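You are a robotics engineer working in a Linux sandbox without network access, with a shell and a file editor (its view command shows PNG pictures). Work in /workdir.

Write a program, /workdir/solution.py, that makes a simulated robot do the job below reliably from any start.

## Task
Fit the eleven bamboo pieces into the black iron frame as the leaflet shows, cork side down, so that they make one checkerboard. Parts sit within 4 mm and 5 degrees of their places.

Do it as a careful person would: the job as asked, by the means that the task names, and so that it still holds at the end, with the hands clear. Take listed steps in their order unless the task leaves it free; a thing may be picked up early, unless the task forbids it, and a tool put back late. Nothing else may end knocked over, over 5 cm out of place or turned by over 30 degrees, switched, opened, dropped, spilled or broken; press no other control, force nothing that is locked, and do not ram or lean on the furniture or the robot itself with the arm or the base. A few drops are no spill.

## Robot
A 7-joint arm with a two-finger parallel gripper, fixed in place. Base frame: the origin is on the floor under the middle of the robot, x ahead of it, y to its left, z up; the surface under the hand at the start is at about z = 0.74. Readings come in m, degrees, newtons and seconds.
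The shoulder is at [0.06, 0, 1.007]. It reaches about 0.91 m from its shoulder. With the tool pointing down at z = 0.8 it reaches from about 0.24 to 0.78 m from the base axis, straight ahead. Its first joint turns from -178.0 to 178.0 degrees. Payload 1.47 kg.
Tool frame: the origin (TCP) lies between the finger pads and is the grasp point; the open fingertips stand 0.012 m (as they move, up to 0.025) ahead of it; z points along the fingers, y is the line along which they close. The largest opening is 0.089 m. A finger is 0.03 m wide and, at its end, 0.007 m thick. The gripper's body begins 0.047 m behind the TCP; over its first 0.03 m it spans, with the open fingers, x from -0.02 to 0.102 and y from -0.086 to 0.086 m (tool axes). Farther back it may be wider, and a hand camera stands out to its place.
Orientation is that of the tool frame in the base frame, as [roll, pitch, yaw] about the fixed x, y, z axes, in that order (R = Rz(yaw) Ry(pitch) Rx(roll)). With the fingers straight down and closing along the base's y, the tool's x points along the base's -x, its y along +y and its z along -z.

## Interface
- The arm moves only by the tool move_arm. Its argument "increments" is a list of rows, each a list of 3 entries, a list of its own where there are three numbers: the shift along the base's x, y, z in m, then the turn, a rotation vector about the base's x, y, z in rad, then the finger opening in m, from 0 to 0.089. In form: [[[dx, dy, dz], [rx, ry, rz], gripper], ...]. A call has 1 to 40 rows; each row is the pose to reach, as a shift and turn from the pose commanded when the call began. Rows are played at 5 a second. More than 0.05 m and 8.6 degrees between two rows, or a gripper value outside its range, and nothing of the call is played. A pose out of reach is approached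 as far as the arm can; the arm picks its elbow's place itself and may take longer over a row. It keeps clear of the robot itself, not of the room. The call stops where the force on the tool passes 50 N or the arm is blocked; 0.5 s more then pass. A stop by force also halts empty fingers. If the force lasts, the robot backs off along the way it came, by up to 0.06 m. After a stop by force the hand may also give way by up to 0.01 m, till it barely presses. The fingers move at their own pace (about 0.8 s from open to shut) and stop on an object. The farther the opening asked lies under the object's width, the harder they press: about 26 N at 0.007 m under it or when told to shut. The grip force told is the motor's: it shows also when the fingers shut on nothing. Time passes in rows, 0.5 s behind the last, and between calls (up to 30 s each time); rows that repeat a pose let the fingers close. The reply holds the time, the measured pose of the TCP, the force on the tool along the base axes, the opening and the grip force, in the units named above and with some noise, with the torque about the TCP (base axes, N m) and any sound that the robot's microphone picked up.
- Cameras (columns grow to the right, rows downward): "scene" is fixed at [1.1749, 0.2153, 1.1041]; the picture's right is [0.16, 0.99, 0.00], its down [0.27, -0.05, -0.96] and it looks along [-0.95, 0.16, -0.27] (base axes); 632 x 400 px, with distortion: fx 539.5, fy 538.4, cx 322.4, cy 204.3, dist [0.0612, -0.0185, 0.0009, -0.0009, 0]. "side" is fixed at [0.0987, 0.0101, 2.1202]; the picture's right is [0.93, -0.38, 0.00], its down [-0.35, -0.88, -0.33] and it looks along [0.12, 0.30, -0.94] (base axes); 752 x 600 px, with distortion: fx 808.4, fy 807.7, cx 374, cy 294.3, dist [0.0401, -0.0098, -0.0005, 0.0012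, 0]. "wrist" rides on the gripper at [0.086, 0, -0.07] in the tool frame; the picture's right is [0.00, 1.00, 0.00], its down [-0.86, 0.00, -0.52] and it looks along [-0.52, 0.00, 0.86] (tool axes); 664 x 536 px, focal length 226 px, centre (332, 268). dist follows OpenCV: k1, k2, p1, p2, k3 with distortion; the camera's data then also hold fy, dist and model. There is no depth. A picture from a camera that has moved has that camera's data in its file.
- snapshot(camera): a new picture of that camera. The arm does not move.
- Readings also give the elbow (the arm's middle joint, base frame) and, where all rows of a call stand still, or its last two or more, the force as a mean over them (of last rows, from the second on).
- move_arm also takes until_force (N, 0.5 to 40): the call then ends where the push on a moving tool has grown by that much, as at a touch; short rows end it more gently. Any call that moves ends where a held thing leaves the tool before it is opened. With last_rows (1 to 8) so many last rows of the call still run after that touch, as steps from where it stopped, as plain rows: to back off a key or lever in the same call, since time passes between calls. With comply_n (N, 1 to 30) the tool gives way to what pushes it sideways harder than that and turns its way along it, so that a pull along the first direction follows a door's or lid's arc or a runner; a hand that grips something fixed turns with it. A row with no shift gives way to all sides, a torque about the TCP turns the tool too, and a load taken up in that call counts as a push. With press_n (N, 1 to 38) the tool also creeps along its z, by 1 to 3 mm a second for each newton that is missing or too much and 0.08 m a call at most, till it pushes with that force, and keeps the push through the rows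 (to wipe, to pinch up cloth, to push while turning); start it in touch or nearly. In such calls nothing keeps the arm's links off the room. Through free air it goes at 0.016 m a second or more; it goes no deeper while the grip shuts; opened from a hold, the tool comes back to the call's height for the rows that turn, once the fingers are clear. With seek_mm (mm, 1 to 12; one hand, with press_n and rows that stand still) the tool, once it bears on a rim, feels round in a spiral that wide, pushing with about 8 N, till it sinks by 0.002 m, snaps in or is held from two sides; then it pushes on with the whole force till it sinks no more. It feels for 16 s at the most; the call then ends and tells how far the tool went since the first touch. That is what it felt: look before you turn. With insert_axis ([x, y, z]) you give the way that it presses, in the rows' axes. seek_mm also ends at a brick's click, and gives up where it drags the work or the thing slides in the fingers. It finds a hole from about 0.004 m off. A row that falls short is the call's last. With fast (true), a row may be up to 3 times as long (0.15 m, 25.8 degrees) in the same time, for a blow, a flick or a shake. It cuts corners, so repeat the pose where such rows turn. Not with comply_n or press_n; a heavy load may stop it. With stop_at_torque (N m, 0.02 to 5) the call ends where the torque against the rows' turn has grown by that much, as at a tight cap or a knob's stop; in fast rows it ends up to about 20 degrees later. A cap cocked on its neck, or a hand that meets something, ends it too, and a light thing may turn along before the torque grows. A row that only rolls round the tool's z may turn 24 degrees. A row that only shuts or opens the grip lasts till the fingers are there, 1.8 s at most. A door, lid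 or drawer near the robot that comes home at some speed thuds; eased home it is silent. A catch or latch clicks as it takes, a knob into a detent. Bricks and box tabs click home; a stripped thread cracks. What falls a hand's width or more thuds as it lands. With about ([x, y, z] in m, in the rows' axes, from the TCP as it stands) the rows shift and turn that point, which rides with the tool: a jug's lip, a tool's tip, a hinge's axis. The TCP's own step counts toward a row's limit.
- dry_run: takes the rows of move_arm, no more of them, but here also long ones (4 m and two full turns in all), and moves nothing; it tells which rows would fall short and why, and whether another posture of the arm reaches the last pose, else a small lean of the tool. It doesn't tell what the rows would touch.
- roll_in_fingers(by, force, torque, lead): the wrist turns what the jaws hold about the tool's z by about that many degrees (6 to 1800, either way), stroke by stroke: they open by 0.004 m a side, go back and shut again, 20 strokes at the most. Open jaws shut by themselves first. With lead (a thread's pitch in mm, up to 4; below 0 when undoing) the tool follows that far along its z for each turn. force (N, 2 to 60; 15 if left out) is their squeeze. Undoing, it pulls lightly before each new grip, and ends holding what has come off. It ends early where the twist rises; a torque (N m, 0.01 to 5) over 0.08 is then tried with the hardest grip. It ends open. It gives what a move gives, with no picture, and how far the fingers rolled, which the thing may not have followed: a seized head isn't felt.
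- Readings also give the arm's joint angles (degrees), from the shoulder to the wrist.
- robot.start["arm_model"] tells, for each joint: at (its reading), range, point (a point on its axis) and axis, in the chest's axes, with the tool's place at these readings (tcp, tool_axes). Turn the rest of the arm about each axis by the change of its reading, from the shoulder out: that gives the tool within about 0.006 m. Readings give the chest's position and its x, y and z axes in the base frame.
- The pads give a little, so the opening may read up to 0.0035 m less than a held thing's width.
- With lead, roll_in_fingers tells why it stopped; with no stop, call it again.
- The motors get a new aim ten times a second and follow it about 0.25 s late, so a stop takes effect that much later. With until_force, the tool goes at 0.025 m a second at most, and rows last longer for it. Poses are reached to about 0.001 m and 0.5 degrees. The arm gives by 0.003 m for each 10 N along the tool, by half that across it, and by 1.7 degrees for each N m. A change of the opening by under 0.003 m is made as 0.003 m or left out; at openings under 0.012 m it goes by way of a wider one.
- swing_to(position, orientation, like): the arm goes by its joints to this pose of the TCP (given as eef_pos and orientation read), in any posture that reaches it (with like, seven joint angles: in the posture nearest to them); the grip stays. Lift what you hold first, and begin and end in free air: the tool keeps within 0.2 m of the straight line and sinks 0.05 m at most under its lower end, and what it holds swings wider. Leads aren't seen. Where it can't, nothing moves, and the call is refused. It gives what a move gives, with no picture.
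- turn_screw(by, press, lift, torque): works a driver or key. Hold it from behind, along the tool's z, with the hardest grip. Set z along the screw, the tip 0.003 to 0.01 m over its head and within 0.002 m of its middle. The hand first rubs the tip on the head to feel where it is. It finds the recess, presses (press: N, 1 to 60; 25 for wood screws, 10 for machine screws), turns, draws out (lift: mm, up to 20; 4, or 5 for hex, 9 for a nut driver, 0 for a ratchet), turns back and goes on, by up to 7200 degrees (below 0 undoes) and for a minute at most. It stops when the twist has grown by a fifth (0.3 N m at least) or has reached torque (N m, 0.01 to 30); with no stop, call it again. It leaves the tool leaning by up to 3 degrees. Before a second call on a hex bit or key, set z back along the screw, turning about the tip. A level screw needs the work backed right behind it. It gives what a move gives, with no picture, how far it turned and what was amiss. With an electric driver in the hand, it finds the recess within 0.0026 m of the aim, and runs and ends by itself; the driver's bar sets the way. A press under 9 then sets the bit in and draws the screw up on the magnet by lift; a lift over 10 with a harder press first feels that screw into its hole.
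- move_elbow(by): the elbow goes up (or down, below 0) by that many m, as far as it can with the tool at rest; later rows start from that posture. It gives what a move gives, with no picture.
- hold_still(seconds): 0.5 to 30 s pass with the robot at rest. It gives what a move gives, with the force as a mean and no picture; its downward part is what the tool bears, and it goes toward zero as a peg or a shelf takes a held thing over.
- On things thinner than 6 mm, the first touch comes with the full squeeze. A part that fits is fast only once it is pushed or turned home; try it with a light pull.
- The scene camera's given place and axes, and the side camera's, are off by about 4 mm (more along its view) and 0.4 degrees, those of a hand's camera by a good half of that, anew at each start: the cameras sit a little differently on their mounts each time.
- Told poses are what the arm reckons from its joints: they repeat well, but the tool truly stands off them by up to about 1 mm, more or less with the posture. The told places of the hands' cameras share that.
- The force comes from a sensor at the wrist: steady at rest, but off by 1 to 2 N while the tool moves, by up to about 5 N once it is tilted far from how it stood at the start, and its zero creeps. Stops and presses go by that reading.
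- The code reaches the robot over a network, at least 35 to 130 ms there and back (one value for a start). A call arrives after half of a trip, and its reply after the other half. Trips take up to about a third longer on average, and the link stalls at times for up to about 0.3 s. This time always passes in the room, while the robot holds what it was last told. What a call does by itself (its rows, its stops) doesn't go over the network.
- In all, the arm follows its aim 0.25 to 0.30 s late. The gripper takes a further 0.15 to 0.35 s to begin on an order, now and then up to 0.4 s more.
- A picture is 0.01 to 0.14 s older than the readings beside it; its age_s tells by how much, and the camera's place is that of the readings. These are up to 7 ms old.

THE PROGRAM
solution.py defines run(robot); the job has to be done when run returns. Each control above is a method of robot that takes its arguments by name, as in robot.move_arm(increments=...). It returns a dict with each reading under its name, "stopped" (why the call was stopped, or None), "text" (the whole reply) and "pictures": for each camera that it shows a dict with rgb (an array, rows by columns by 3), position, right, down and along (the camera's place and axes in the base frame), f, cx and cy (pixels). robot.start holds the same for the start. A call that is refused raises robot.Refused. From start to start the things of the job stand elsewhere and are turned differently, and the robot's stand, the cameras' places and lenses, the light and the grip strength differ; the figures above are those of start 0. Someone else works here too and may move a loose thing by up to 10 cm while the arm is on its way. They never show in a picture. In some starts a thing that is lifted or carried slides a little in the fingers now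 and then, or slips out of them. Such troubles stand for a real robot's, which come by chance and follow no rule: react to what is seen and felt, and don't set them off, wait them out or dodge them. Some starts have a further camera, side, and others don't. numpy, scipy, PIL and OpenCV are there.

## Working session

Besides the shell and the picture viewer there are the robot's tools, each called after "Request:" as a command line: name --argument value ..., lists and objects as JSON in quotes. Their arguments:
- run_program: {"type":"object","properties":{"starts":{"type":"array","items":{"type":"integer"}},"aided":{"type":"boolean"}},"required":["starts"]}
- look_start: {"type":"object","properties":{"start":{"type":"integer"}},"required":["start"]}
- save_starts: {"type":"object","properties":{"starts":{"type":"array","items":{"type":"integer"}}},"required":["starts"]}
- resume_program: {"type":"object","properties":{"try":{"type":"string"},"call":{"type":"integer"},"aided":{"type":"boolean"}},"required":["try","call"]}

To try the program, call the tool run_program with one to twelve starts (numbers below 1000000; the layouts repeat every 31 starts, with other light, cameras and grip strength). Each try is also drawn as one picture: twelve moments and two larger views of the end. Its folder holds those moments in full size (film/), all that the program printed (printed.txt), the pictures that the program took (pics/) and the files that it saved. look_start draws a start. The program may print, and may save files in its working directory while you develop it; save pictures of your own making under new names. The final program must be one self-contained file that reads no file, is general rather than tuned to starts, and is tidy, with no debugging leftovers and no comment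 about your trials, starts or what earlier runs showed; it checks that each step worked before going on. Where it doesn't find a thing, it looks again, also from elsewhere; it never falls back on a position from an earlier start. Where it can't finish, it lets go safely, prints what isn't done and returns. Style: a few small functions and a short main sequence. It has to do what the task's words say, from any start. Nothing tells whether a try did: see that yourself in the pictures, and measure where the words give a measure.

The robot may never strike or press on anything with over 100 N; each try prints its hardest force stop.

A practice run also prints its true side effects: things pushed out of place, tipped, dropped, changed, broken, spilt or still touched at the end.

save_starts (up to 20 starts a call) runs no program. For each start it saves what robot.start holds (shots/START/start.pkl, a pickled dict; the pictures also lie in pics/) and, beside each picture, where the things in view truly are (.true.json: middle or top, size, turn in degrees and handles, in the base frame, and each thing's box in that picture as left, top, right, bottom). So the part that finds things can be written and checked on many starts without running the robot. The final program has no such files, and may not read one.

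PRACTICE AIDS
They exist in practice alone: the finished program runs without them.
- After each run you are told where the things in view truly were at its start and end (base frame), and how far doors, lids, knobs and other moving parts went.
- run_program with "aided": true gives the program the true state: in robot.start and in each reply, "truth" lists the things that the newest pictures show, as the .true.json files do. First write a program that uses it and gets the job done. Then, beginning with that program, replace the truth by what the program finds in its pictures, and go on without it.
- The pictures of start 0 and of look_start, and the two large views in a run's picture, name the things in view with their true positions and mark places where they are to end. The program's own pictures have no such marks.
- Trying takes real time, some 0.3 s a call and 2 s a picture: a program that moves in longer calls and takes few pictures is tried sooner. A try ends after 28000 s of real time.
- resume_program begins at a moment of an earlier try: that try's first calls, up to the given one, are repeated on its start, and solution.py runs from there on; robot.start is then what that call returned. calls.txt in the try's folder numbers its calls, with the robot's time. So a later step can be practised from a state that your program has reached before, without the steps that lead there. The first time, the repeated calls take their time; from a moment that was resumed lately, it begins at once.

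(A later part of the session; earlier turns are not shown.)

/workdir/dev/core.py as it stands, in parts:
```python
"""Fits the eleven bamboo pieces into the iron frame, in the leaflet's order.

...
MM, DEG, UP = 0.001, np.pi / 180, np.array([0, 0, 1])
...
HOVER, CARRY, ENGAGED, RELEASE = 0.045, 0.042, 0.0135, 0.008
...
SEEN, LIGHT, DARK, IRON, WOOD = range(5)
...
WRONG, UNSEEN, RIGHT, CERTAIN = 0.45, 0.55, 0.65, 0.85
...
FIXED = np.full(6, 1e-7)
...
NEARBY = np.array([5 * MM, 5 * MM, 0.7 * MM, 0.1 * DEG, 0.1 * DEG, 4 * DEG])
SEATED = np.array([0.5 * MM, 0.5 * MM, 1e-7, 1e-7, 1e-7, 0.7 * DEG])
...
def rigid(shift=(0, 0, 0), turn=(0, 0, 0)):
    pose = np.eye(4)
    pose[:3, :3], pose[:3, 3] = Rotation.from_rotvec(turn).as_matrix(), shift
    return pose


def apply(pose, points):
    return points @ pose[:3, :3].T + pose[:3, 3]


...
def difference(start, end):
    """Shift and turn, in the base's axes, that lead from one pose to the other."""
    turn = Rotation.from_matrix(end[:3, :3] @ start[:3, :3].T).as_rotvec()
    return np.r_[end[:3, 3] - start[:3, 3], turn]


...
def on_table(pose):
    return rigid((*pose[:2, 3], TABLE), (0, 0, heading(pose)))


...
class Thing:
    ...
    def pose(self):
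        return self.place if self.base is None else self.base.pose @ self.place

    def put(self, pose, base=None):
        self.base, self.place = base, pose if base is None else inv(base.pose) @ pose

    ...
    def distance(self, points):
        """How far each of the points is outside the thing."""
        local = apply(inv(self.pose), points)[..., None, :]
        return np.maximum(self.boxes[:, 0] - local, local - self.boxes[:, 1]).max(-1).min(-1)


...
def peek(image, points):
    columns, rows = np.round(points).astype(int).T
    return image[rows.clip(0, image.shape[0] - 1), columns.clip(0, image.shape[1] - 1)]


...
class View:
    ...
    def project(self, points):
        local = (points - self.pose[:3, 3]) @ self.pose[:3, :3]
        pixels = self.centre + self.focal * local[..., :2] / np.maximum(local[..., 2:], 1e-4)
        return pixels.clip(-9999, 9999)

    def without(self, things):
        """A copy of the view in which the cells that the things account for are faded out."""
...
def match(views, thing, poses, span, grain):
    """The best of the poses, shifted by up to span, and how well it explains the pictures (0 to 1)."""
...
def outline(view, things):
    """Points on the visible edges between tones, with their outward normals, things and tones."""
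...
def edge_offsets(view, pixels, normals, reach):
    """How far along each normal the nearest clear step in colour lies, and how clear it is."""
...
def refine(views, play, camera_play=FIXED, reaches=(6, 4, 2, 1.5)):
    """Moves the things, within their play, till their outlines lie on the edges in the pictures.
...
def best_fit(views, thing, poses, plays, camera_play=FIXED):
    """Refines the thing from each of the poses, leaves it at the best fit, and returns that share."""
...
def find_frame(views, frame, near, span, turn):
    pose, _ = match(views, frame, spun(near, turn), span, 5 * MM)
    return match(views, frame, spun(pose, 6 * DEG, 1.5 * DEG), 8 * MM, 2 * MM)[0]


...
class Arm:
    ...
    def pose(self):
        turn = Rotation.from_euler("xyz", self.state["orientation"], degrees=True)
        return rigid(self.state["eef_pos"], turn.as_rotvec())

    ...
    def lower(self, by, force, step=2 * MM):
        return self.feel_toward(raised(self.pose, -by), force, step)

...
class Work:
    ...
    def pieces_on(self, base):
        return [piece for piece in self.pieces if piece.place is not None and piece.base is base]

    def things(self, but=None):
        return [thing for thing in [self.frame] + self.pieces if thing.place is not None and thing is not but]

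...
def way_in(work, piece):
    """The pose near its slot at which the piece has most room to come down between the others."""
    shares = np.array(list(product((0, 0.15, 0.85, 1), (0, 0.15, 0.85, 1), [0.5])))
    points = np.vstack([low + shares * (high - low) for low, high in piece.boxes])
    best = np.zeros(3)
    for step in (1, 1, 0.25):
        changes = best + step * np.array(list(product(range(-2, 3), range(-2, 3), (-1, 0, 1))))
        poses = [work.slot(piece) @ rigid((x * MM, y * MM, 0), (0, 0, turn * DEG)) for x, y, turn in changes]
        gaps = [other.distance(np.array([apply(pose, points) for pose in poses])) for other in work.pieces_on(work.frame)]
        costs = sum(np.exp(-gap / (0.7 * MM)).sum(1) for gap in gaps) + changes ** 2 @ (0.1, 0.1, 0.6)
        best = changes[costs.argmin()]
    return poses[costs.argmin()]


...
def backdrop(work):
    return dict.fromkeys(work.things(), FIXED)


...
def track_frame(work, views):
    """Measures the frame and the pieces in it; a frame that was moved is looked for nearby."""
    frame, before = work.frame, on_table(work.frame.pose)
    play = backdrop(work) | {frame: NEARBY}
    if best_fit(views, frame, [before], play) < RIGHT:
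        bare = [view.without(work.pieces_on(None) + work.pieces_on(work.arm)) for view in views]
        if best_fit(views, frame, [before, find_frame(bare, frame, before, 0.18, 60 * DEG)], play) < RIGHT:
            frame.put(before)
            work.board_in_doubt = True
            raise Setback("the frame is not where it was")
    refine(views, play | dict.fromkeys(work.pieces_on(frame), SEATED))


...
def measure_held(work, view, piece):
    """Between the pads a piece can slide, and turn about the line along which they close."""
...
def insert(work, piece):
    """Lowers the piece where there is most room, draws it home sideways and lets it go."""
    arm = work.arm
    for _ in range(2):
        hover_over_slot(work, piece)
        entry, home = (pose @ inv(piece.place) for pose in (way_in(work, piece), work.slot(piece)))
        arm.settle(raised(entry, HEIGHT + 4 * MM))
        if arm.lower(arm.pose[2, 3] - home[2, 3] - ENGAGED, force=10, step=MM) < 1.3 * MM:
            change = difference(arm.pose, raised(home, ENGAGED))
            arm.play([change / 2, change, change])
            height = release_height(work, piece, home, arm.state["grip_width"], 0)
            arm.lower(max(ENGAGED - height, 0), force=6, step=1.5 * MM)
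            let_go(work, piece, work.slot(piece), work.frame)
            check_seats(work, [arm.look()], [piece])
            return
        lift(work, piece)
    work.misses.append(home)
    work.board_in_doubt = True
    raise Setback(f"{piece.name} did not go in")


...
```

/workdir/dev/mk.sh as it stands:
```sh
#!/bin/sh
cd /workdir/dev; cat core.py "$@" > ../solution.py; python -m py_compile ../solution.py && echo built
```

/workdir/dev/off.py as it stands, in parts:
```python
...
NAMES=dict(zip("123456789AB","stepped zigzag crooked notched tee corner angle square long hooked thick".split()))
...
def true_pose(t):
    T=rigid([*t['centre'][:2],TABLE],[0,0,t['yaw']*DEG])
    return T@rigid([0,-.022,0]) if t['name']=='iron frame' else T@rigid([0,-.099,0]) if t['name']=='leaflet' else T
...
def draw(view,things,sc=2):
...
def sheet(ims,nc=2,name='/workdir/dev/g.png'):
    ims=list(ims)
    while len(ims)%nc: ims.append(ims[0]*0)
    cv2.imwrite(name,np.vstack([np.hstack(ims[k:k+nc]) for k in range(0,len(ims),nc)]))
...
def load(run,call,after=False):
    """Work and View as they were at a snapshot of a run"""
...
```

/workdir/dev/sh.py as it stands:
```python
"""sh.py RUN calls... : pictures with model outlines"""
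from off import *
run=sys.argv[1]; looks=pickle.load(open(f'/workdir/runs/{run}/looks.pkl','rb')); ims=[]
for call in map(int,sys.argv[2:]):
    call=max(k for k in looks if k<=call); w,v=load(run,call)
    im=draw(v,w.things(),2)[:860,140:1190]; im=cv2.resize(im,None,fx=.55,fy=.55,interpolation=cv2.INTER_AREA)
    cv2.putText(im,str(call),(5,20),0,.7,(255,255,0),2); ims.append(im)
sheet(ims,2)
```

View /workdir/dev/g.png

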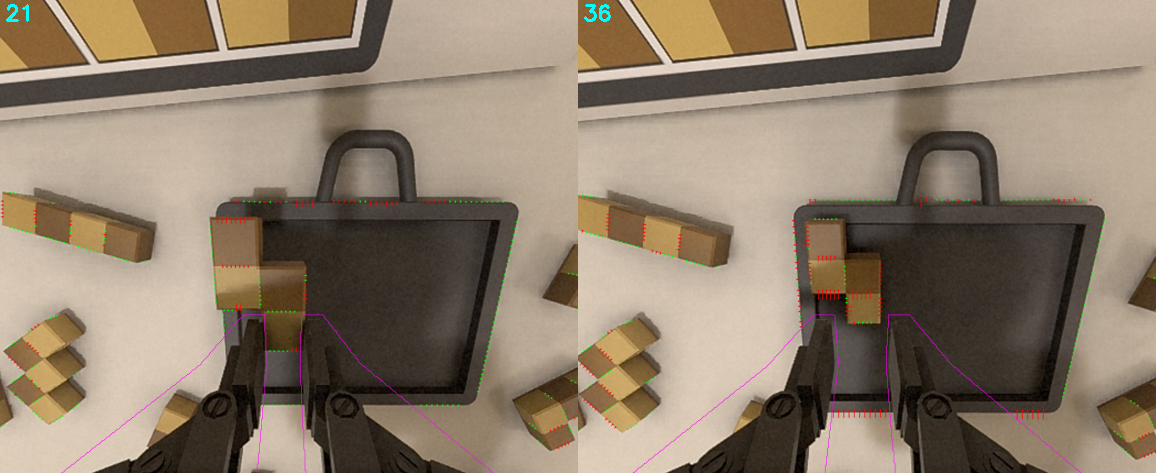

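```bash
cd /workdir/dev; cat > t40.py <<'E'
from off import *
w,v=load('030_start330',21); p=w.pieces[0]
measure_held(w,v,p)
f=w.frame; before=on_table(f.pose); play=backdrop(w)|{f:NEARBY}
for reaches in [(6,),(6,4),(6,4,2,1.5),(4,2,1.5),(2,1.5)]:
    f.put(before); s=refine([copy(v)],play,FIXED,reaches)[f]
    print(reaches,round(s,2),np.round(difference(before,f.pose)/([MM]*3+[DEG]*3),2))
f.put(before)
P,n,o,t,_,tr=outline(v,list(play)); uv=v.project(P)
off,cl=edge_offsets(v,uv,n,6)
for a,b,c,d,e in zip(uv[o==0],n[o==0],off[o==0],cl[o==0],tr[o==0]):
    if abs(b[1])>.7: print(np.round(a),np.round(b,1),round(c,2),round(d,2),e)
cv2.imwrite('g.png',draw(v,w.things(),3)[450:1250,700:1700])
E
python t40.py
```

```text
(6,) 0.43 [ 1.13  0.49  1.07 -0.01  0.02  0.18]
(6, 4) 0.25 [1.75 0.66 1.36 0.01 0.   0.31]
(6, 4, 2, 1.5) 0.67 [ 2.92 -0.17  0.41 -0.    0.    0.01]
(4, 2, 1.5) 0.93 [ 0.19  0.12  0.48 -0.01  0.01 -0.03]
(2, 1.5) 0.91 [ 0.19  0.13  0.49 -0.01  0.02 -0.03]
[486. 368.] [-0.  1.] 0.42 1.0 1.0
[481. 368.] [-0.  1.] 0.46 1.0 1.0
[477. 368.] [-0.  1.] 0.43 1.0 1.0
[472. 368.] [-0.  1.] 0.44 1.0 1.0
[467. 368.] [-0.  1.] 0.41 1.0 1.0
[462. 368.] [-0.  1.] 0.4 1.0 1.0
[457. 368.] [-0.  1.] 0.43 1.0 1.0
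[452. 368.] [-0.  1.] 0.5 1.0 1.0
[341. 368.] [-0.  1.] 0.21 1.0 1.0
[337. 368.] [-0.  1.] 0.16 1.0 1.0
[332. 368.] [-0.  1.] 0.18 1.0 1.0
[327. 368.] [-0.  1.] 0.15 1.0 1.0
[322. 368.] [-0.  1.] 0.17 1.0 1.0
[317. 368.] [-0.  1.] 0.16 1.0 1.0
[312. 368.] [-0.  1.] 0.2 1.0 1.0
[282. 183.] [ 0. -1.] 0.5 1.0 1.0
[286. 183.] [ 0. -1.] 4.6 1.0 1.0
[291. 183.] [ 0. -1.] 4.71 1.0 1.0
[296. 183.] [ 0. -1.] 0.0 1.0 1.0
[301. 183.] [ 0. -1.] -0.17 1.0 1.0
[306. 183.] [ 0. -1.] -0.48 1.0 1.0
[310. 183.] [ 0. -1.] -0.52 1.0 1.0
[315. 183.] [ 0. -1.] -0.47 1.0 1.0
[320. 183.] [ 0. -1.] -0.52 1.0 1.0
[325. 183.] [ 0. -1.] -0.5 1.0 1.0
[330. 183.] [ 0. -1.] -1.64 1.0 1.0
[334. 183.] [ 0. -1.] 4.57 1.0 1.0
[339. 183.] [ 0. -1.] 4.62 1.0 1.0
[344. 183.] [ 0. -1.] 4.61 1.0 1.0
[349. 183.] [ 0. -1.] 4.59 1.0 1.0
[354. 183.] [ 0. -1.] 4.65 1.0 1.0
[373. 183.] [ 0. -1.] 0.68 1.0 1.0
[378. 183.] [ 0. -1.] 0.58 1.0 1.0
[383. 183.] [ 0. -1.] 0.57 1.0 1.0
[387. 183.] [ 0. -1.] 0.66 1.0 1.0
[392. 183.] [ 0. -1.] 0.59 1.0 1.0
[397. 183.] [ 0. -1.] 4.54 1.0 1.0
[402. 183.] [ 0. -1.] 4.63 1.0 1.0
[407. 183.] [ 0. -1.] 4.59 1.0 1.0
[411. 183.] [ 0. -1.] 4.55 1.0 1.0
[416. 183.] [ 0. -1.] 4.54 1.0 1.0
[421. 183.] [ 0. -1.] 4.55 1.0 1.0
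[426. 183.] [ 0. -1.] 4.56 1.0 1.0
[431. 183.] [ 0. -1.] 4.54 1.0 1.0
[455. 183.] [ 0. -1.] 4.65 1.0 1.0
[459. 183.] [ 0. -1.] 4.65 1.0 1.0
[464. 183.] [ 0. -1.] 4.65 1.0 1.0
[469. 183.] [ 0. -1.] 4.66 1.0 1.0
[474. 183.] [ 0. -1.] 4.62 1.0 1.0
[479. 183.] [ 0. -1.] 4.66 1.0 1.0
[483. 183.] [ 0. -1.] 4.65 1.0 1.0
[488. 183.] [ 0. -1.] 4.66 1.0 1.0
[493. 183.] [ 0. -1.] 4.67 1.0 1.0
[498. 183.] [ 0. -1.] -1.58 1.0 1.0
[503. 183.] [ 0. -1.] 4.52 1.0 1.0
[508. 183.] [ 0. -1.] 0.08 1.0 1.0
[512. 183.] [ 0. -1.] 0.12 1.0 1.0
[517. 183.] [ 0. -1.] 0.21 1.0 1.0
[522. 183.] [ 0. -1.] 0.24 1.0 1.0
[527. 183.] [ 0. -1.] 0.27 1.0 1.0
```

View /workdir/dev/g.png

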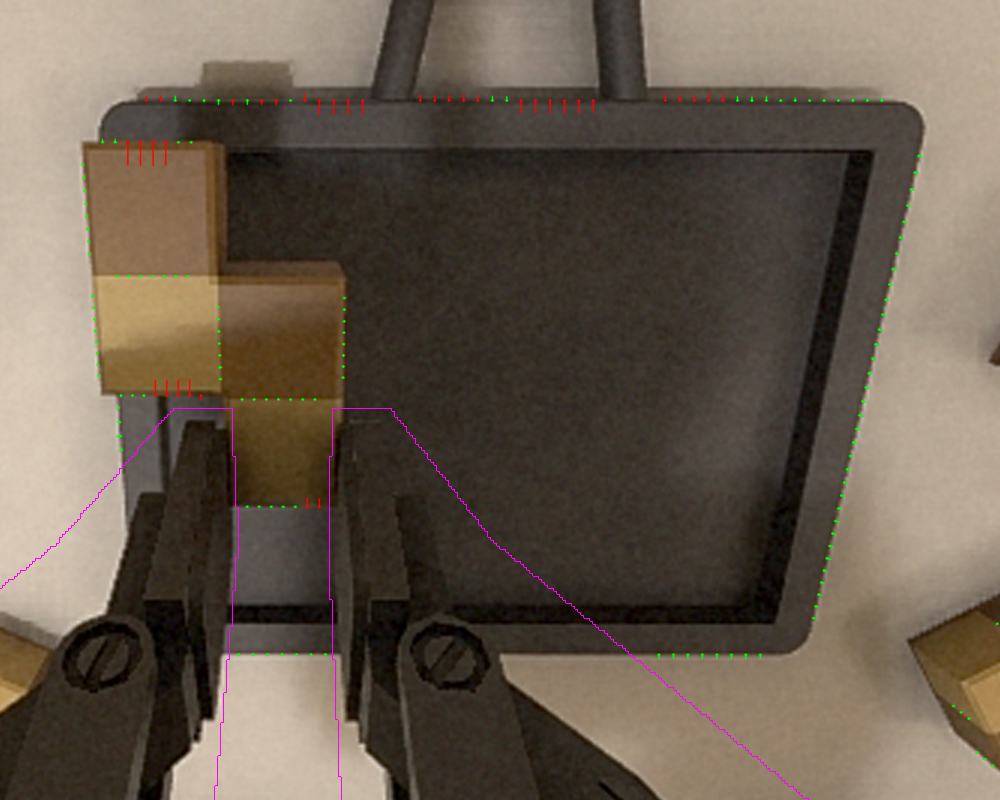

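```bash
cd /workdir/dev; cat > t41.py <<'E'
import glob,re,numpy as np
rows=[]
for d in sorted(glob.glob('/workdir/runs/0[123]*')):
    if d.split('/')[-1]<'013': continue
    try: t=open(d+'/log.txt').read().split('\n')
    except: continue
    n=0; last=None
    for l in t:
        m=re.match(r'  #(\d+)',l)
        if m: n=int(m[1])
        m=re.match(r'\s+fit frame n\d+ ([\d.]+) moved \[(.*?)\].*?vs truth \[(.*?)\] yaw (\S+)',l)
        if m: last=(d.split('/')[-1],n,float(m[1]),[float(x) for x in m[3].split()],float(m[4]),m[2])
        if l.startswith('    seats') and last: rows.append(last); last=None
e=np.array([np.hypot(*r[3][:2]) for r in rows]); s=np.array([r[2] for r in rows])
print(len(rows),np.percentile(e,[50,90,99]),np.percentile(s,[1,5,10,50]))
for r,x in zip(rows,e):
    if x>1.8 or r[2]<.72: print(r)
E
python t41.py
```

```text
1365 [0.63245553 1.23693169 1.83575598] [0.75 0.85 0.88 0.97]
('013_start1', 208, 0.62, [0.7, -0.3, -0.3], -0.3, '0.30 0.40 -0.26 | 0.07 -0.01 -0.01')
('013_start12', 81, 0.71, [-0.2, 0.5, -0.0], -0.4, '-0.14 0.06 0.02 | -0.08 -0.04 0.05')
('013_start26', 89, 0.69, [-0.3, -0.8, 0.2], 0.2, '-0.13 0.06 0.14 | 0.07 -0.03 -0.02')
('014_start6', 25, 0.95, [1.0, -1.7, 0.1], -0.2, '-0.20 -0.33 0.11 | -0.00 -0.03 -0.03')
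('014_start6', 43, 0.94, [1.5, -1.8, -0.4], -0.2, '0.62 -0.22 -0.35 | -0.00 0.00 -0.01')
('014_start6', 55, 0.98, [1.2, -1.8, -0.4], -0.0, '-0.26 0.01 -0.37 | -0.03 -0.05 0.15')
('014_start6', 144, 0.98, [1.6, -0.9, -0.0], -0.2, '-0.05 -0.06 0.00 | -0.09 0.00 -0.05')
('014_start6', 224, 0.94, [1.3, -1.3, -0.3], -0.1, '0.42 0.08 -0.25 | -0.01 0.01 -0.02')
('014_start6', 368, 0.82, [1.7, -0.9, -0.5], -0.4, '0.54 -0.89 -0.50 | 0.01 0.04 -0.15')
('017_start13', 88, 0.68, [0.2, 0.2, -0.1], 0.3, '0.23 -0.24 -0.09 | -0.06 -0.04 0.03')
('017_start5', 182, 0.84, [-0.6, 1.7, -0.8], 0.0, '0.12 1.49 -0.82 | -0.11 -0.03 0.09')
('018_start53', 28, 0.96, [-0.9, -1.6, 0.1], -0.2, '-0.24 -0.20 0.04 | 0.04 -0.01 0.12')
('018_start53', 47, 0.95, [-0.8, -1.8, -0.2], -0.3, '-0.07 -0.26 -0.25 | 0.01 0.00 0.05')
('019_start59', 83, 0.61, [-81.7, -1.3, 0.0], 1.6, '-83.03 96.36 0.00 | -0.00 -0.00 17.33')
('025_start152', 33, 0.94, [2.2, 0.2, 0.4], 0.1, '43.89 28.56 0.39 | -0.01 -0.02 2.58')
('025_start152', 92, 0.98, [1.9, 0.2, 0.2], 0.3, '65.67 47.42 0.24 | -0.02 0.03 -15.00')
('025_start152', 107, 0.98, [2.0, -0.0, 0.3], 0.3, '0.46 0.19 0.32 | 0.00 0.01 0.04')
('025_start152', 130, 0.97, [1.8, 0.2, 0.0], 0.2, '0.16 -0.17 0.07 | -0.07 0.03 -0.00')
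('025_start152', 160, 0.98, [1.9, -0.3, 0.1], 0.2, '0.49 -0.67 0.11 | 0.10 -0.02 -0.02')
('030_start305', 123, 0.98, [-1.6, 0.9, 1.1], 0.3, '-1.52 1.37 1.11 | -0.03 -0.04 0.12')
('030_start305', 130, 0.9, [-1.6, 1.0, 1.1], 0.3, '0.07 0.06 1.11 | -0.03 -0.07 0.04')
('030_start330', 21, 0.67, [2.5, -0.6, 0.4], 0.2, '2.92 -0.17 0.41 | -0.00 0.00 0.01')
```

```bash
cd /workdir/dev; cat > t42.py <<'E'
"""collect single-view frame fits: (run, call)"""
import glob,re,pickle
rows=[]
for d in sorted(glob.glob('/workdir/runs/0[123]*')):
    run=d.split('/')[-1]
    if run<'017' or run[:3] in('020','021','022','023','024'): continue
    try: t=open(d+'/log.txt').read().split('\n')
    except: continue
    n=0; snaps=0; kind=None
    for l in t:
        m=re.match(r'  #(\d+)',l)
        if m: n=int(m[1])
        if l.startswith(' > '): kind=l[3:]
        m=re.match(r'\s+fit frame n1 ([\d.]+) moved \[(.*?)\].*?vs truth \[(.*?)\] yaw (\S+)',l)
        if m and kind=='insert' and float(m[1])>.6: rows.append((run,n))
pickle.dump(rows,open('t42.pkl','wb')); print(len(rows))
E
python t42.py
cat > t43.py <<'E'
from off import *
import core
rows=pickle.load(open('t42.pkl','rb'))
orig=core.edge_equations
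def eq2(view, things, reach):
    points, normals, owner, tone, chequered, trust = outline(view, things)
    r=orig(view,things,reach)
    if r is None: return r
    rates, offsets, trust, clear, pl = r
    px=view.project(points)
    dark=peek(view.layers[IRON], px+(offsets[:,None]-2)*normals)
    return rates, offsets, trust, np.where(tone==IRON,clear*(0.15+0.85*dark),clear), pl
out=[]
for run,call in rows[int(sys.argv[1])::2]:
    try: w,v=load(run,call)
    except Exception as e: continue
    held=w.pieces_on(w.arm)
    if not held or w.frame.place is None: continue
    core.edge_equations=orig
    try: measure_held(w,v,held[0])
    except Setback: continue
    f=w.frame; before=on_table(f.pose); play=backdrop(w)|{f:NEARBY}; tp=true_pose(w.truth['iron frame'])
    c=np.array([0,.022,0]); 
    if norm((apply(before,c)-apply(tp,c))[:2])>3*MM: continue
    res=[]
    for eq,reaches in [(orig,(6,4,2,1.5)),(orig,(3,2,1.5)),(eq2,(6,4,2,1.5))]:
        core.edge_equations=eq; f.put(before); s=refine([copy(v)],play,FIXED,reaches)[f]
        res.append([s,*((apply(f.pose,c)-apply(tp,c))/MM)])
    out.append((run,call,np.array(res)))
pickle.dump(out,open(f't43_{sys.argv[1]}.pkl','wb'))
E
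(python t43.py 0 & python t43.py 1; wait) 2>&1 | tail; cat > t44.py <<'E'
import pickle,numpy as np
out=sum([pickle.load(open(f't43_{k}.pkl','rb')) for k in (0,1)],[])
R=np.array([o[2] for o in out]); runs=np.array([o[0] for o in out])
for r in set(runs): R[runs==r,:,1:3]-=np.median(R[runs==r][:,:,1:3],axis=(0,1))
e=np.hypot(R[...,1],R[...,2]); print(len(R))
for k in range(R.shape[1]): print(k,np.round(np.percentile(e[:,k],[50,90,99,100]),2),np.round(np.percentile(R[:,k,0],[0,1,5,50]),2))
for o,r,x in zip(out,R,e):
    if x.max()>1.2 and np.ptp(x)>.3: print(o[:2],np.round(r[:,0],2),np.round(x,1))
E
python t44.py
```

```text
480
480
0 [0.34 0.71 1.36 3.04] [0.67 0.8  0.89 0.97]
1 [0.34 0.7  1.31 1.87] [0.67 0.81 0.89 0.97]
2 [0.34 0.71 1.36 2.85] [0.53 0.8  0.89 0.97]
('030_start330', 21) [0.67 0.9  0.53] [3.  0.3 2.8]
```

```bash
cd /workdir/dev; cat >> t44.py <<'E'
for o,r,x in zip(out,R,e):
    if x[1]>1.1: print(o[:2],np.round(r[:,0],2),np.round(x,1),np.round(r[1,1:],1))
E
python t44.py; python sh.py 030_start305 123; cat > t45.py <<'E'
from off import *
ims=[]
for run,call in [('030_start305',123),('017_start5',182)]:
    w,v=load(run,call); measure_held(w,v,w.pieces_on(w.arm)[0]); track_frame(w,[v]); ims.append(draw(v,w.things(),2)[200:860,300:1100])
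sheet(ims)
E
python t45.py
```

```text
480
0 [0.34 0.71 1.36 3.04] [0.67 0.8  0.89 0.97]
1 [0.34 0.7  1.31 1.87] [0.67 0.81 0.89 0.97]
2 [0.34 0.71 1.36 2.85] [0.53 0.8  0.89 0.97]
('030_start330', 21) [0.67 0.9  0.53] [3.  0.3 2.8]
('025_start149', 172) [0.98 0.98 0.98] [1.4 1.4 1.4] [1.4 0.  0.1]
('027_start163', 332) [0.94 0.94 0.94] [1.6 1.6 1.6] [-0.   1.6 -0.3]
('030_start225', 91) [0.98 0.98 0.98] [1.4 1.4 1.4] [-1.4 -0.1  0.1]
('030_start225', 199) [0.87 0.87 0.87] [1.9 1.9 1.9] [-1.4  1.3 -0.3]
('030_start305', 53) [0.98 0.98 0.98] [1.1 1.1 1.1] [0.7 0.9 0.9]
('017_start5', 182) [0.85 0.84 0.85] [1.5 1.5 1.5] [ 0.   1.5 -0.8]
('027_start159', 401) [0.98 0.98 0.98] [1.3 1.3 1.3] [-1.2  0.5 -0.2]
('030_start225', 140) [0.98 0.98 0.98] [1.3 1.3 1.3] [-1.   0.8  0.4]
('030_start305', 84) [0.97 0.97 0.97] [1.2 1.2 1.2] [0.8 0.9 1.5]
('030_start305', 123) [0.98 0.98 0.98] [1.2 1.2 1.2] [-0.8  0.9  1.1]
('030_start305', 199) [0.94 0.94 0.94] [1.2 1.3 1.2] [-0.4  1.2  0.5]
```

View /workdir/dev/g.png

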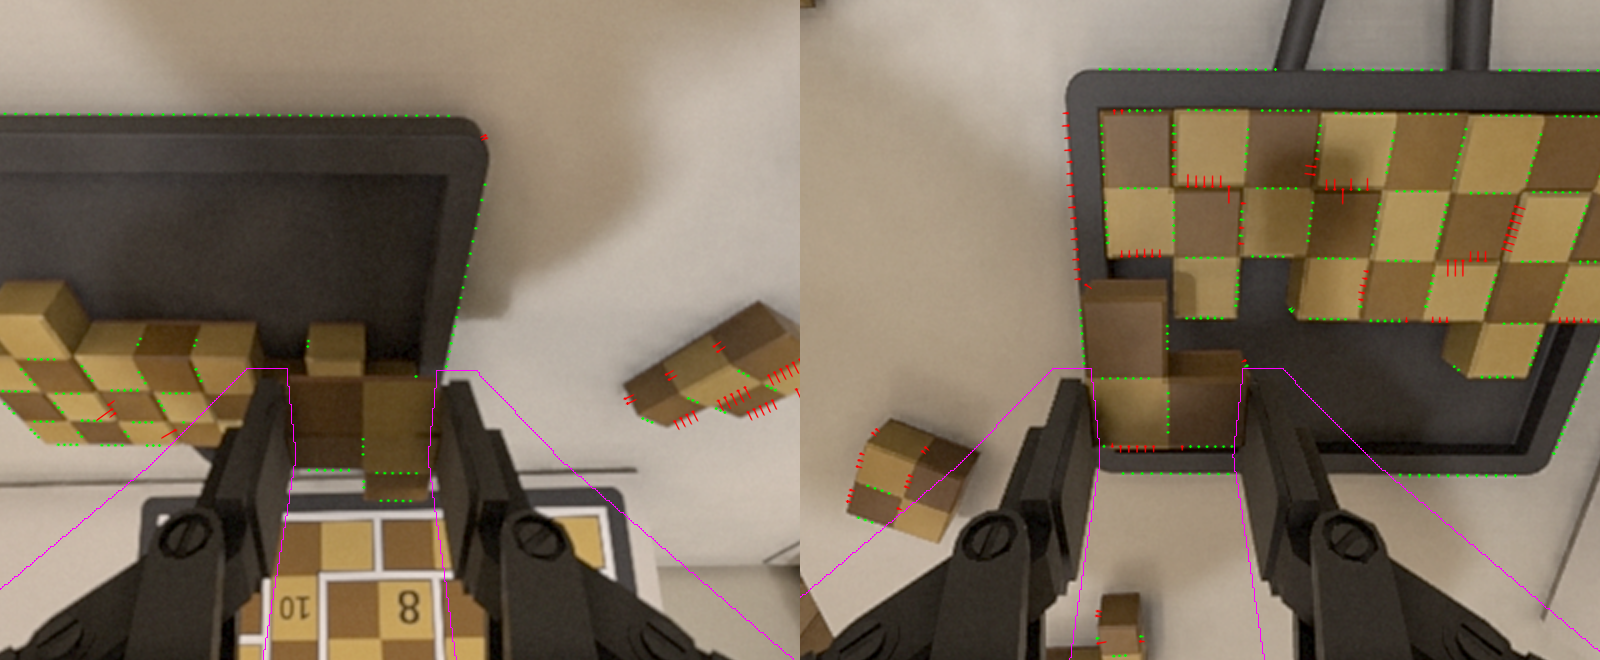

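```bash
cd /workdir/dev; cat > ed15.py <<'E'
s=open('core.py').read()
def rep(a,b):
    global s
    assert s.count(a)==1,a
    s=s.replace(a,b)
rep('''    """Measures the frame and the pieces in it; a frame that was moved is looked for nearby."""
    frame, before = work.frame, on_table(work.frame.pose)
    play = backdrop(work) | {frame: NEARBY}
    if best_fit(views, frame, [before], play) < RIGHT:
        bare = [view.without(work.pieces_on(None) + work.pieces_on(work.arm)) for view in views]
        if best_fit(views, frame, [before, find_frame(bare, frame, before, 0.18, 60 * DEG)], play) < RIGHT:
''','''    """Measures the frame and the pieces in it, minding that it may have moved or cast a sharp shadow."""
    frame, before = work.frame, on_table(work.frame.pose)
    play = backdrop(work) | {frame: NEARBY}
    if best_fit(views, frame, [before], play) < CERTAIN:
        bare = [view.without(work.pieces_on(None) + work.pieces_on(work.arm)) for view in views]
        found = find_frame(bare, frame, before, 0.18, 60 * DEG)
        around = [found @ rigid((x * MM, y * MM, 0)) for x, y in product((-3, 0, 3), repeat=2)]
        if best_fit(views, frame, [before, *around], play) < RIGHT:
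''')
rep('''            arm.lower(max(ENGAGED - height, 0), force=6, step=1.5 * MM)
''','''            work.board_in_doubt = arm.lower(max(ENGAGED - height, 0), force=6, step=1.5 * MM) > 1.5 * MM
''')
open('core.py','w').write(s)
E
python ed15.py
cat > t46.py <<'E'
from off import *
import glob,re
rows=[]
for d in sorted(glob.glob('/workdir/runs/0[123]*')):
    run=d.split('/')[-1]
    if run<'013' or run[:3] in('020','021','022','023','024'): continue
    try: t=open(d+'/log.txt').read().split('\n')
    except: continue
    n=0; kind=None
    for l in t:
        m=re.match(r'  #(\d+)',l)
        if m: n=int(m[1])
        if l.startswith(' > ') and not (kind=='inspect' and 'check_seats' in l): kind=l[3:]
        m=re.match(r'\s+fit frame n1 ([\d.]+) moved',l)
        if m and kind in('insert','check_seats') and .6<float(m[1])<.85: rows.append((run,n,float(m[1])))
for run,call,s0 in rows:
    try: w,v=load(run,call)
    except Exception as e: continue
    for p in w.pieces_on(w.arm):
        with suppress(Setback): measure_held(w,v,p)
    f=w.frame; tp=true_pose(w.truth['iron frame']); c=np.array([0,.022,0]); pl={t:t.place for t in w.things()}
    e=lambda: np.round((apply(f.pose,c)-apply(tp,c))[:2]/MM,1)
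    e0=e(); s1=best_fit([v],f,[on_table(f.pose)],backdrop(w)|{f:NEARBY}); refine([copy(v)],backdrop(w)|{f:NEARBY}|dict.fromkeys(w.pieces_on(f),SEATED)); e1=e()
    for t in pl: t.place=pl[t]
    t0=time.time()
    try: track_frame(w,[v]); e2=e()
    except Setback: e2='setback'
    print(run,call,s0,round(s1,2),e0,e1,e2,'%.1fs'%(time.time()-t0),'<<<' if isinstance(e2,str) or norm(e2-e1)>.5 else '')
E
python t46.py
```

```text
013_start1 133 0.74 0.83 [ 0.3 -0.3] [ 0.6 -0.4] [ 0.6 -0.4] 1.0s 
013_start1 208 0.62 0.85 [ 0.4 -0.7] [ 0.4 -0.3] [ 0.4 -0.3] 0.2s 
013_start1 549 0.82 0.86 [ 0.4 -0.3] [ 0.6 -0.8] [ 0.6 -0.8] 0.2s 
013_start1 566 0.81 0.88 [ 0.3 -0.5] [ 0.5 -0.3] [ 0.5 -0.3] 0.2s 
013_start12 20 0.84 0.96 [0.1 0.3] [0.1 0.1] [0.1 0.1] 0.1s 
013_start12 63 0.75 0.99 [-0.2  0.6] [-0.   0.4] [-0.   0.4] 0.2s 
013_start12 81 0.71 0.97 [0.  0.4] [-0.2  0.5] [-0.2  0.5] 0.2s 
013_start12 205 0.83 0.97 [-0.8  0.5] [-0.6  0.3] [-0.6  0.3] 0.2s 
013_start12 221 0.83 0.96 [-0.1  0.2] [0.1 0.2] [0.1 0.2] 0.2s 
013_start15 145 0.83 0.87 [0.2 0.6] [1.  0.1] [1.  0.1] 0.1s 
013_start15 202 0.84 0.9 [0.6 0.2] [ 0.8 -0.1] [ 0.8 -0.1] 0.2s 
013_start15 228 0.84 0.98 [ 0.9 -0. ] [ 0.4 -0.1] [ 0.4 -0.1] 0.2s 
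013_start15 236 0.81 0.87 [ 0.4 -0.1] [ 0.3 -0.3] [ 0.3 -0.3] 0.2s 
013_start15 258 0.82 0.9 [-0.1 -0.4] [ 0.1 -0.3] [ 0.1 -0.3] 0.1s 
013_start15 273 0.82 0.91 [ 0.5 -0.2] [ 0.7 -0.2] [ 0.7 -0.2] 0.1s 
013_start20 27 0.79 0.89 [-0.1 -0.7] [ 0.2 -0.7] [ 0.2 -0.7] 0.1s 
013_start20 117 0.8 0.93 [ 0.2 -0.2] [ 0.  -0.5] [ 0.  -0.5] 0.2s 
013_start26 53 0.79 0.95 [-0.4 -1. ] [-0.1 -1.1] [-0.1 -1.1] 0.1s 
013_start26 89 0.69 0.99 [-0.2 -0.8] [-0.1 -0.8] [-0.1 -0.8] 0.1s 
013_start26 224 0.83 0.92 [-0.5 -0.4] [-0.5 -0.6] [-0.5 -0.6] 0.1s 
013_start26 252 0.75 0.82 [-0.4  0.1] [-0.5  0.8] [-0.5  0.8] 1.1s 
013_start9 56 0.73 0.94 [0. 0.] [-0.1 -0.3] [-0.1 -0.3] 0.2s 
013_start9 87 0.81 0.91 [0.2 0.2] [0.7 0.1] [0.7 0.1] 0.1s 
013_start9 130 0.84 0.87 [0.1 0.9] [-0.2  0.1] [-0.2  0.1] 0.2s 
014_start4 330 0.8 0.8 [-0.5 -0.4] [-0.4  0. ] [-0.4  0. ] 0.9s 
014_start4 360 0.78 0.78 [-1.3 -0.6] [-0.6  0.2] [-0.6  0.2] 0.9s 
014_start6 325 0.79 0.79 [ 1.2 -0.9] [ 1.5 -0.4] [ 1.5 -0.4] 0.9s 
014_start6 368 0.82 0.82 [ 1.1 -0.1] [ 1.6 -0.7] [ 1.6 -0.1] 1.1s <<<
014_start6 376 0.84 0.84 [ 1.6 -0.7] [ 1.  -0.3] [ 1.  -0.3] 1.0s 
016_start3 315 0.84 0.84 [-0.7 -0.3] [-0.6 -0.5] [-0.6 -0.5] 1.0s 
016_start7 467 0.76 0.76 [0.7 0.4] [0.6 0.6] [0.6 0.6] 0.9s 
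017_start11 172 0.75 0.75 [-0.1 -0.1] [-0.8 -0.5] [-0.8 -0.5] 1.1s 
017_start13 88 0.68 0.68 [0.  0.5] [0.3 0.2] [0.3 0.2] 1.0s 
017_start5 182 0.84 0.85 [-0.7  0.2] [-0.5  1.1] [-0.5  1.1] 1.0s 
017_start8 257 0.81 0.81 [-0.4  0.9] [-0.5  1.5] [-0.5  1.5] 1.0s 
018_start50 213 0.79 0.79 [-0.8  0.5] [-0.9  0.4] [-0.9  0.4] 0.9s 
018_start53 190 0.82 0.82 [-0.5 -0.5] [ 0.  -0.2] [ 0.  -0.2] 1.0s 
019_start58 202 0.84 0.84 [-0.6 -0.2] [-0.5 -0.5] [-0.5 -0.5] 1.1s 
019_start58 446 0.79 0.79 [-0.  -0.5] [ 0.1 -0.2] [ 0.1 -0.2] 0.9s 
019_start59 179 0.82 0.82 [ 0.1 -0.2] [0.2 0. ] [0.2 0. ] 1.0s 
019_start61 21 0.82 0.82 [0.5 0.3] [ 0.4 -0. ] [ 0.4 -0. ] 0.9s 
019_start61 134 0.82 0.82 [0.2 0.2] [0.4 0.3] [0.4 0.3] 0.8s 
019_start61 188 0.82 0.82 [-0.2  0.1] [-0.4  0.3] [-0.4  0.3] 1.0s 
025_start152 306 0.81 0.81 [1.1 0.2] [1.6 0.6] [1.6 0.6] 0.9s 
025_start152 325 0.84 0.84 [ 1.3 -0.1] [ 1.  -0.3] [ 1.  -0.3] 0.9s 
025_start154 72 0.75 0.75 [0.6 0.4] [1.5 1.1] [1.5 1.1] 1.0s 
025_start154 157 0.82 0.82 [0.1 0. ] [0.4 0.6] [0.4 0.6] 1.0s 
026_start131 470 0.8 0.8 [0.1 0.5] [0.1 0.7] [0.1 0.7] 0.9s 
026_start145 155 0.74 0.74 [ 0.8 -0.4] [-0.2 -0.2] [-0.2 -0.2] 1.0s 
027_start163 350 0.8 0.8 [0.1 0.2] [ 0.  -0.1] [ 0.  -0.1] 1.0s 
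027_start167 186 0.84 0.84 [-0.4  0.8] [-0.3  0.8] [-0.3  0.8] 0.9s 
030_start225 83 0.83 0.83 [1.1 0.1] [0.7 0.1] [0.7 0.1] 1.0s 
030_start305 209 0.78 0.78 [-1.1  1.1] [-1.2  1. ] [-1.2  1. ] 0.9s 
030_start311 118 0.72 0.72 [-0.1 -0. ] [0.1 0.1] [0.1 0.1] 0.9s 
030_start330 21 0.67 0.67 [-0.4 -0.4] [ 2.5 -0.2] [1.2 0. ] 1.0s <<<
030_start330 55 0.74 0.74 [-0.8 -0.4] [-1.7 -0.7] [-1.7 -0.7] 1.0s 
030_start330 64 0.78 0.78 [-1.7 -0.7] [-0.5 -0.7] [-0.5 -0.7] 0.9s 
```

```bash
cd /workdir/dev; cat > t47.py <<'E'
from off import *
rows=pickle.load(open('t42.pkl','rb')); out=[]
for run,call in rows[int(sys.argv[1])::2]:
    try: w,v=load(run,call)
    except Exception as e: continue
    held=w.pieces_on(w.arm)
    if not held or w.frame.place is None or not w.pieces_on(w.frame): continue
    try: measure_held(w,v,held[0])
    except Setback: continue
    f=w.frame; before=on_table(f.pose); play=backdrop(w)|{f:NEARBY}
    if best_fit([v],f,[before],play)<RIGHT: continue
    pl={t:t.place for t in w.things()}; res=[]; seats=dict.fromkeys(w.pieces_on(f),SEATED)
    for reaches in [(6,4,2,1.5),(3,3,2,1.5)]:
        for t in pl: t.place=pl[t]
        sh=refine([copy(v)],play|seats,FIXED,reaches)
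        res.append([(sh[p],*(p.pose[:2,3]-w.truth[NAMES['%X'%int(p.name.split()[1])]+' bamboo piece']['centre'][:2])/MM) for p in seats])
    out.append((run,call,np.array(res)))
pickle.dump(out,open(f't47_{sys.argv[1]}.pkl','wb'))
E
(python t47.py 0 & python t47.py 1; wait) 2>&1 | tail; cat > t48.py <<'E'
import pickle,numpy as np
out=sum([pickle.load(open(f't47_{k}.pkl','rb')) for k in (0,1)],[])
R=np.concatenate([o[2]-np.r_[0,np.median(o[2][...,1:],axis=(0,1))] for o in out],1)
e=np.hypot(R[...,1],R[...,2]); print(R.shape)
for k in range(2): print(np.round(np.percentile(e[k],[50,90,99,100]),2),np.round(np.percentile(R[k,:,0],[1,5,50]),2),e[k].mean())
for o in out:
    d=np.linalg.norm(o[2][0,:,1:]-o[2][1,:,1:],axis=1)
    if d.max()>.8: i=d.argmax(); print(o[:2],i+1,np.round(o[2][:,i],2).tolist())
E
python t48.py
```

```text
(2, 2430, 3)
[0.33 0.64 1.   6.51] [0.54 0.55 0.93] 0.36478193220101435
[0.33 0.64 1.   6.51] [0.54 0.55 0.93] 0.3645687927961469
('017_start13', 255) 9 [[0.92, -0.3, -0.63], [0.92, 0.38, -0.09]]
```

```bash
cd /workdir/dev; python - <<'E'
s=open('core.py').read()
a="    refine(views, play | dict.fromkeys(work.pieces_on(frame), SEATED))\n"
assert s.count(a)==1
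s=s.replace(a,"    refine(views, play | dict.fromkeys(work.pieces_on(frame), SEATED), reaches=(3, 3, 2, 1.5))\n")
open('core.py','w').write(s)
E
python t46.py | grep -e '<<<' -e 330; cat > lint.py <<'E'
import ast,re,sys,collections
s=open(sys.argv[1]).read(); t=ast.parse(s)
for n,l in enumerate(s.split('\n'),1):
    if len(l)>120: print('long',n,len(l))
words=collections.Counter(re.findall(r'\w+',s))
for node in ast.walk(t):
    names=[]
    if isinstance(node,(ast.FunctionDef,ast.ClassDef)): names=[node.name]
    if isinstance(node,ast.Name) and isinstance(node.ctx,ast.Store): names=[node.id]
    if isinstance(node,ast.Attribute) and isinstance(node.ctx,ast.Store): names=[node.attr]
    if isinstance(node,ast.alias): names=[(node.asname or node.name).split('.')[-1]]
    for n in names:
        if words[n]<2 and n!='run': print('unused',n)
for f in ast.walk(t):
    if isinstance(f,ast.FunctionDef):
        st={n.id for n in ast.walk(f) if isinstance(n,ast.Name) and isinstance(n.ctx,ast.Store)}|{a.arg for a in f.args.args}
        ld={n.id for n in ast.walk(f) if isinstance(n,ast.Name) and isinstance(n.ctx,ast.Load)}
        if st-ld-{'_','self'}: print('local',f.name,st-ld-{'_','self'})
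        if f.end_lineno-f.lineno>24: print('big',f.name,f.end_lineno-f.lineno)
print(len(s.split('\n')),'lines',sum(isinstance(f,ast.FunctionDef) for f in ast.walk(t)),'functions')
E
python lint.py core.py
```

```text
014_start4 330 0.8 0.8 [-0.5 -0.4] [-0.4  0. ] [-0.4  0. ] 0.8s 
014_start6 368 0.82 0.82 [ 1.1 -0.1] [ 1.6 -0.7] [ 1.6 -1.5] 0.9s <<<
030_start330 21 0.67 0.67 [-0.4 -0.4] [ 2.5 -0.2] [-0.2 -0.3] 0.9s <<<
030_start330 55 0.74 0.74 [-0.8 -0.4] [-1.7 -0.7] [-0.7 -0.7] 0.9s <<<
030_start330 64 0.78 0.78 [-1.7 -0.7] [-0.5 -0.7] [-0.5 -0.7] 0.9s 
long 969 122
big outline 27
1357 lines 137 functions
```

```bash
cd /workdir/dev; python - <<'E'
s=open('core.py').read()
a="""        gaps = [other.distance(np.array([apply(pose, points) for pose in poses])) for other in work.pieces_on(work.frame)]
"""
b="""        placed = np.array([apply(pose, points) for pose in poses])
        gaps = [other.distance(placed) for other in work.pieces_on(work.frame)]
"""
assert s.count(a)==1
open('core.py','w').write(s.replace(a,b))
E
python lint.py core.py; cp core.py core_v12.py; ./mk.sh trailer.py
```

```text
big outline 27
1358 lines 137 functions
built
```

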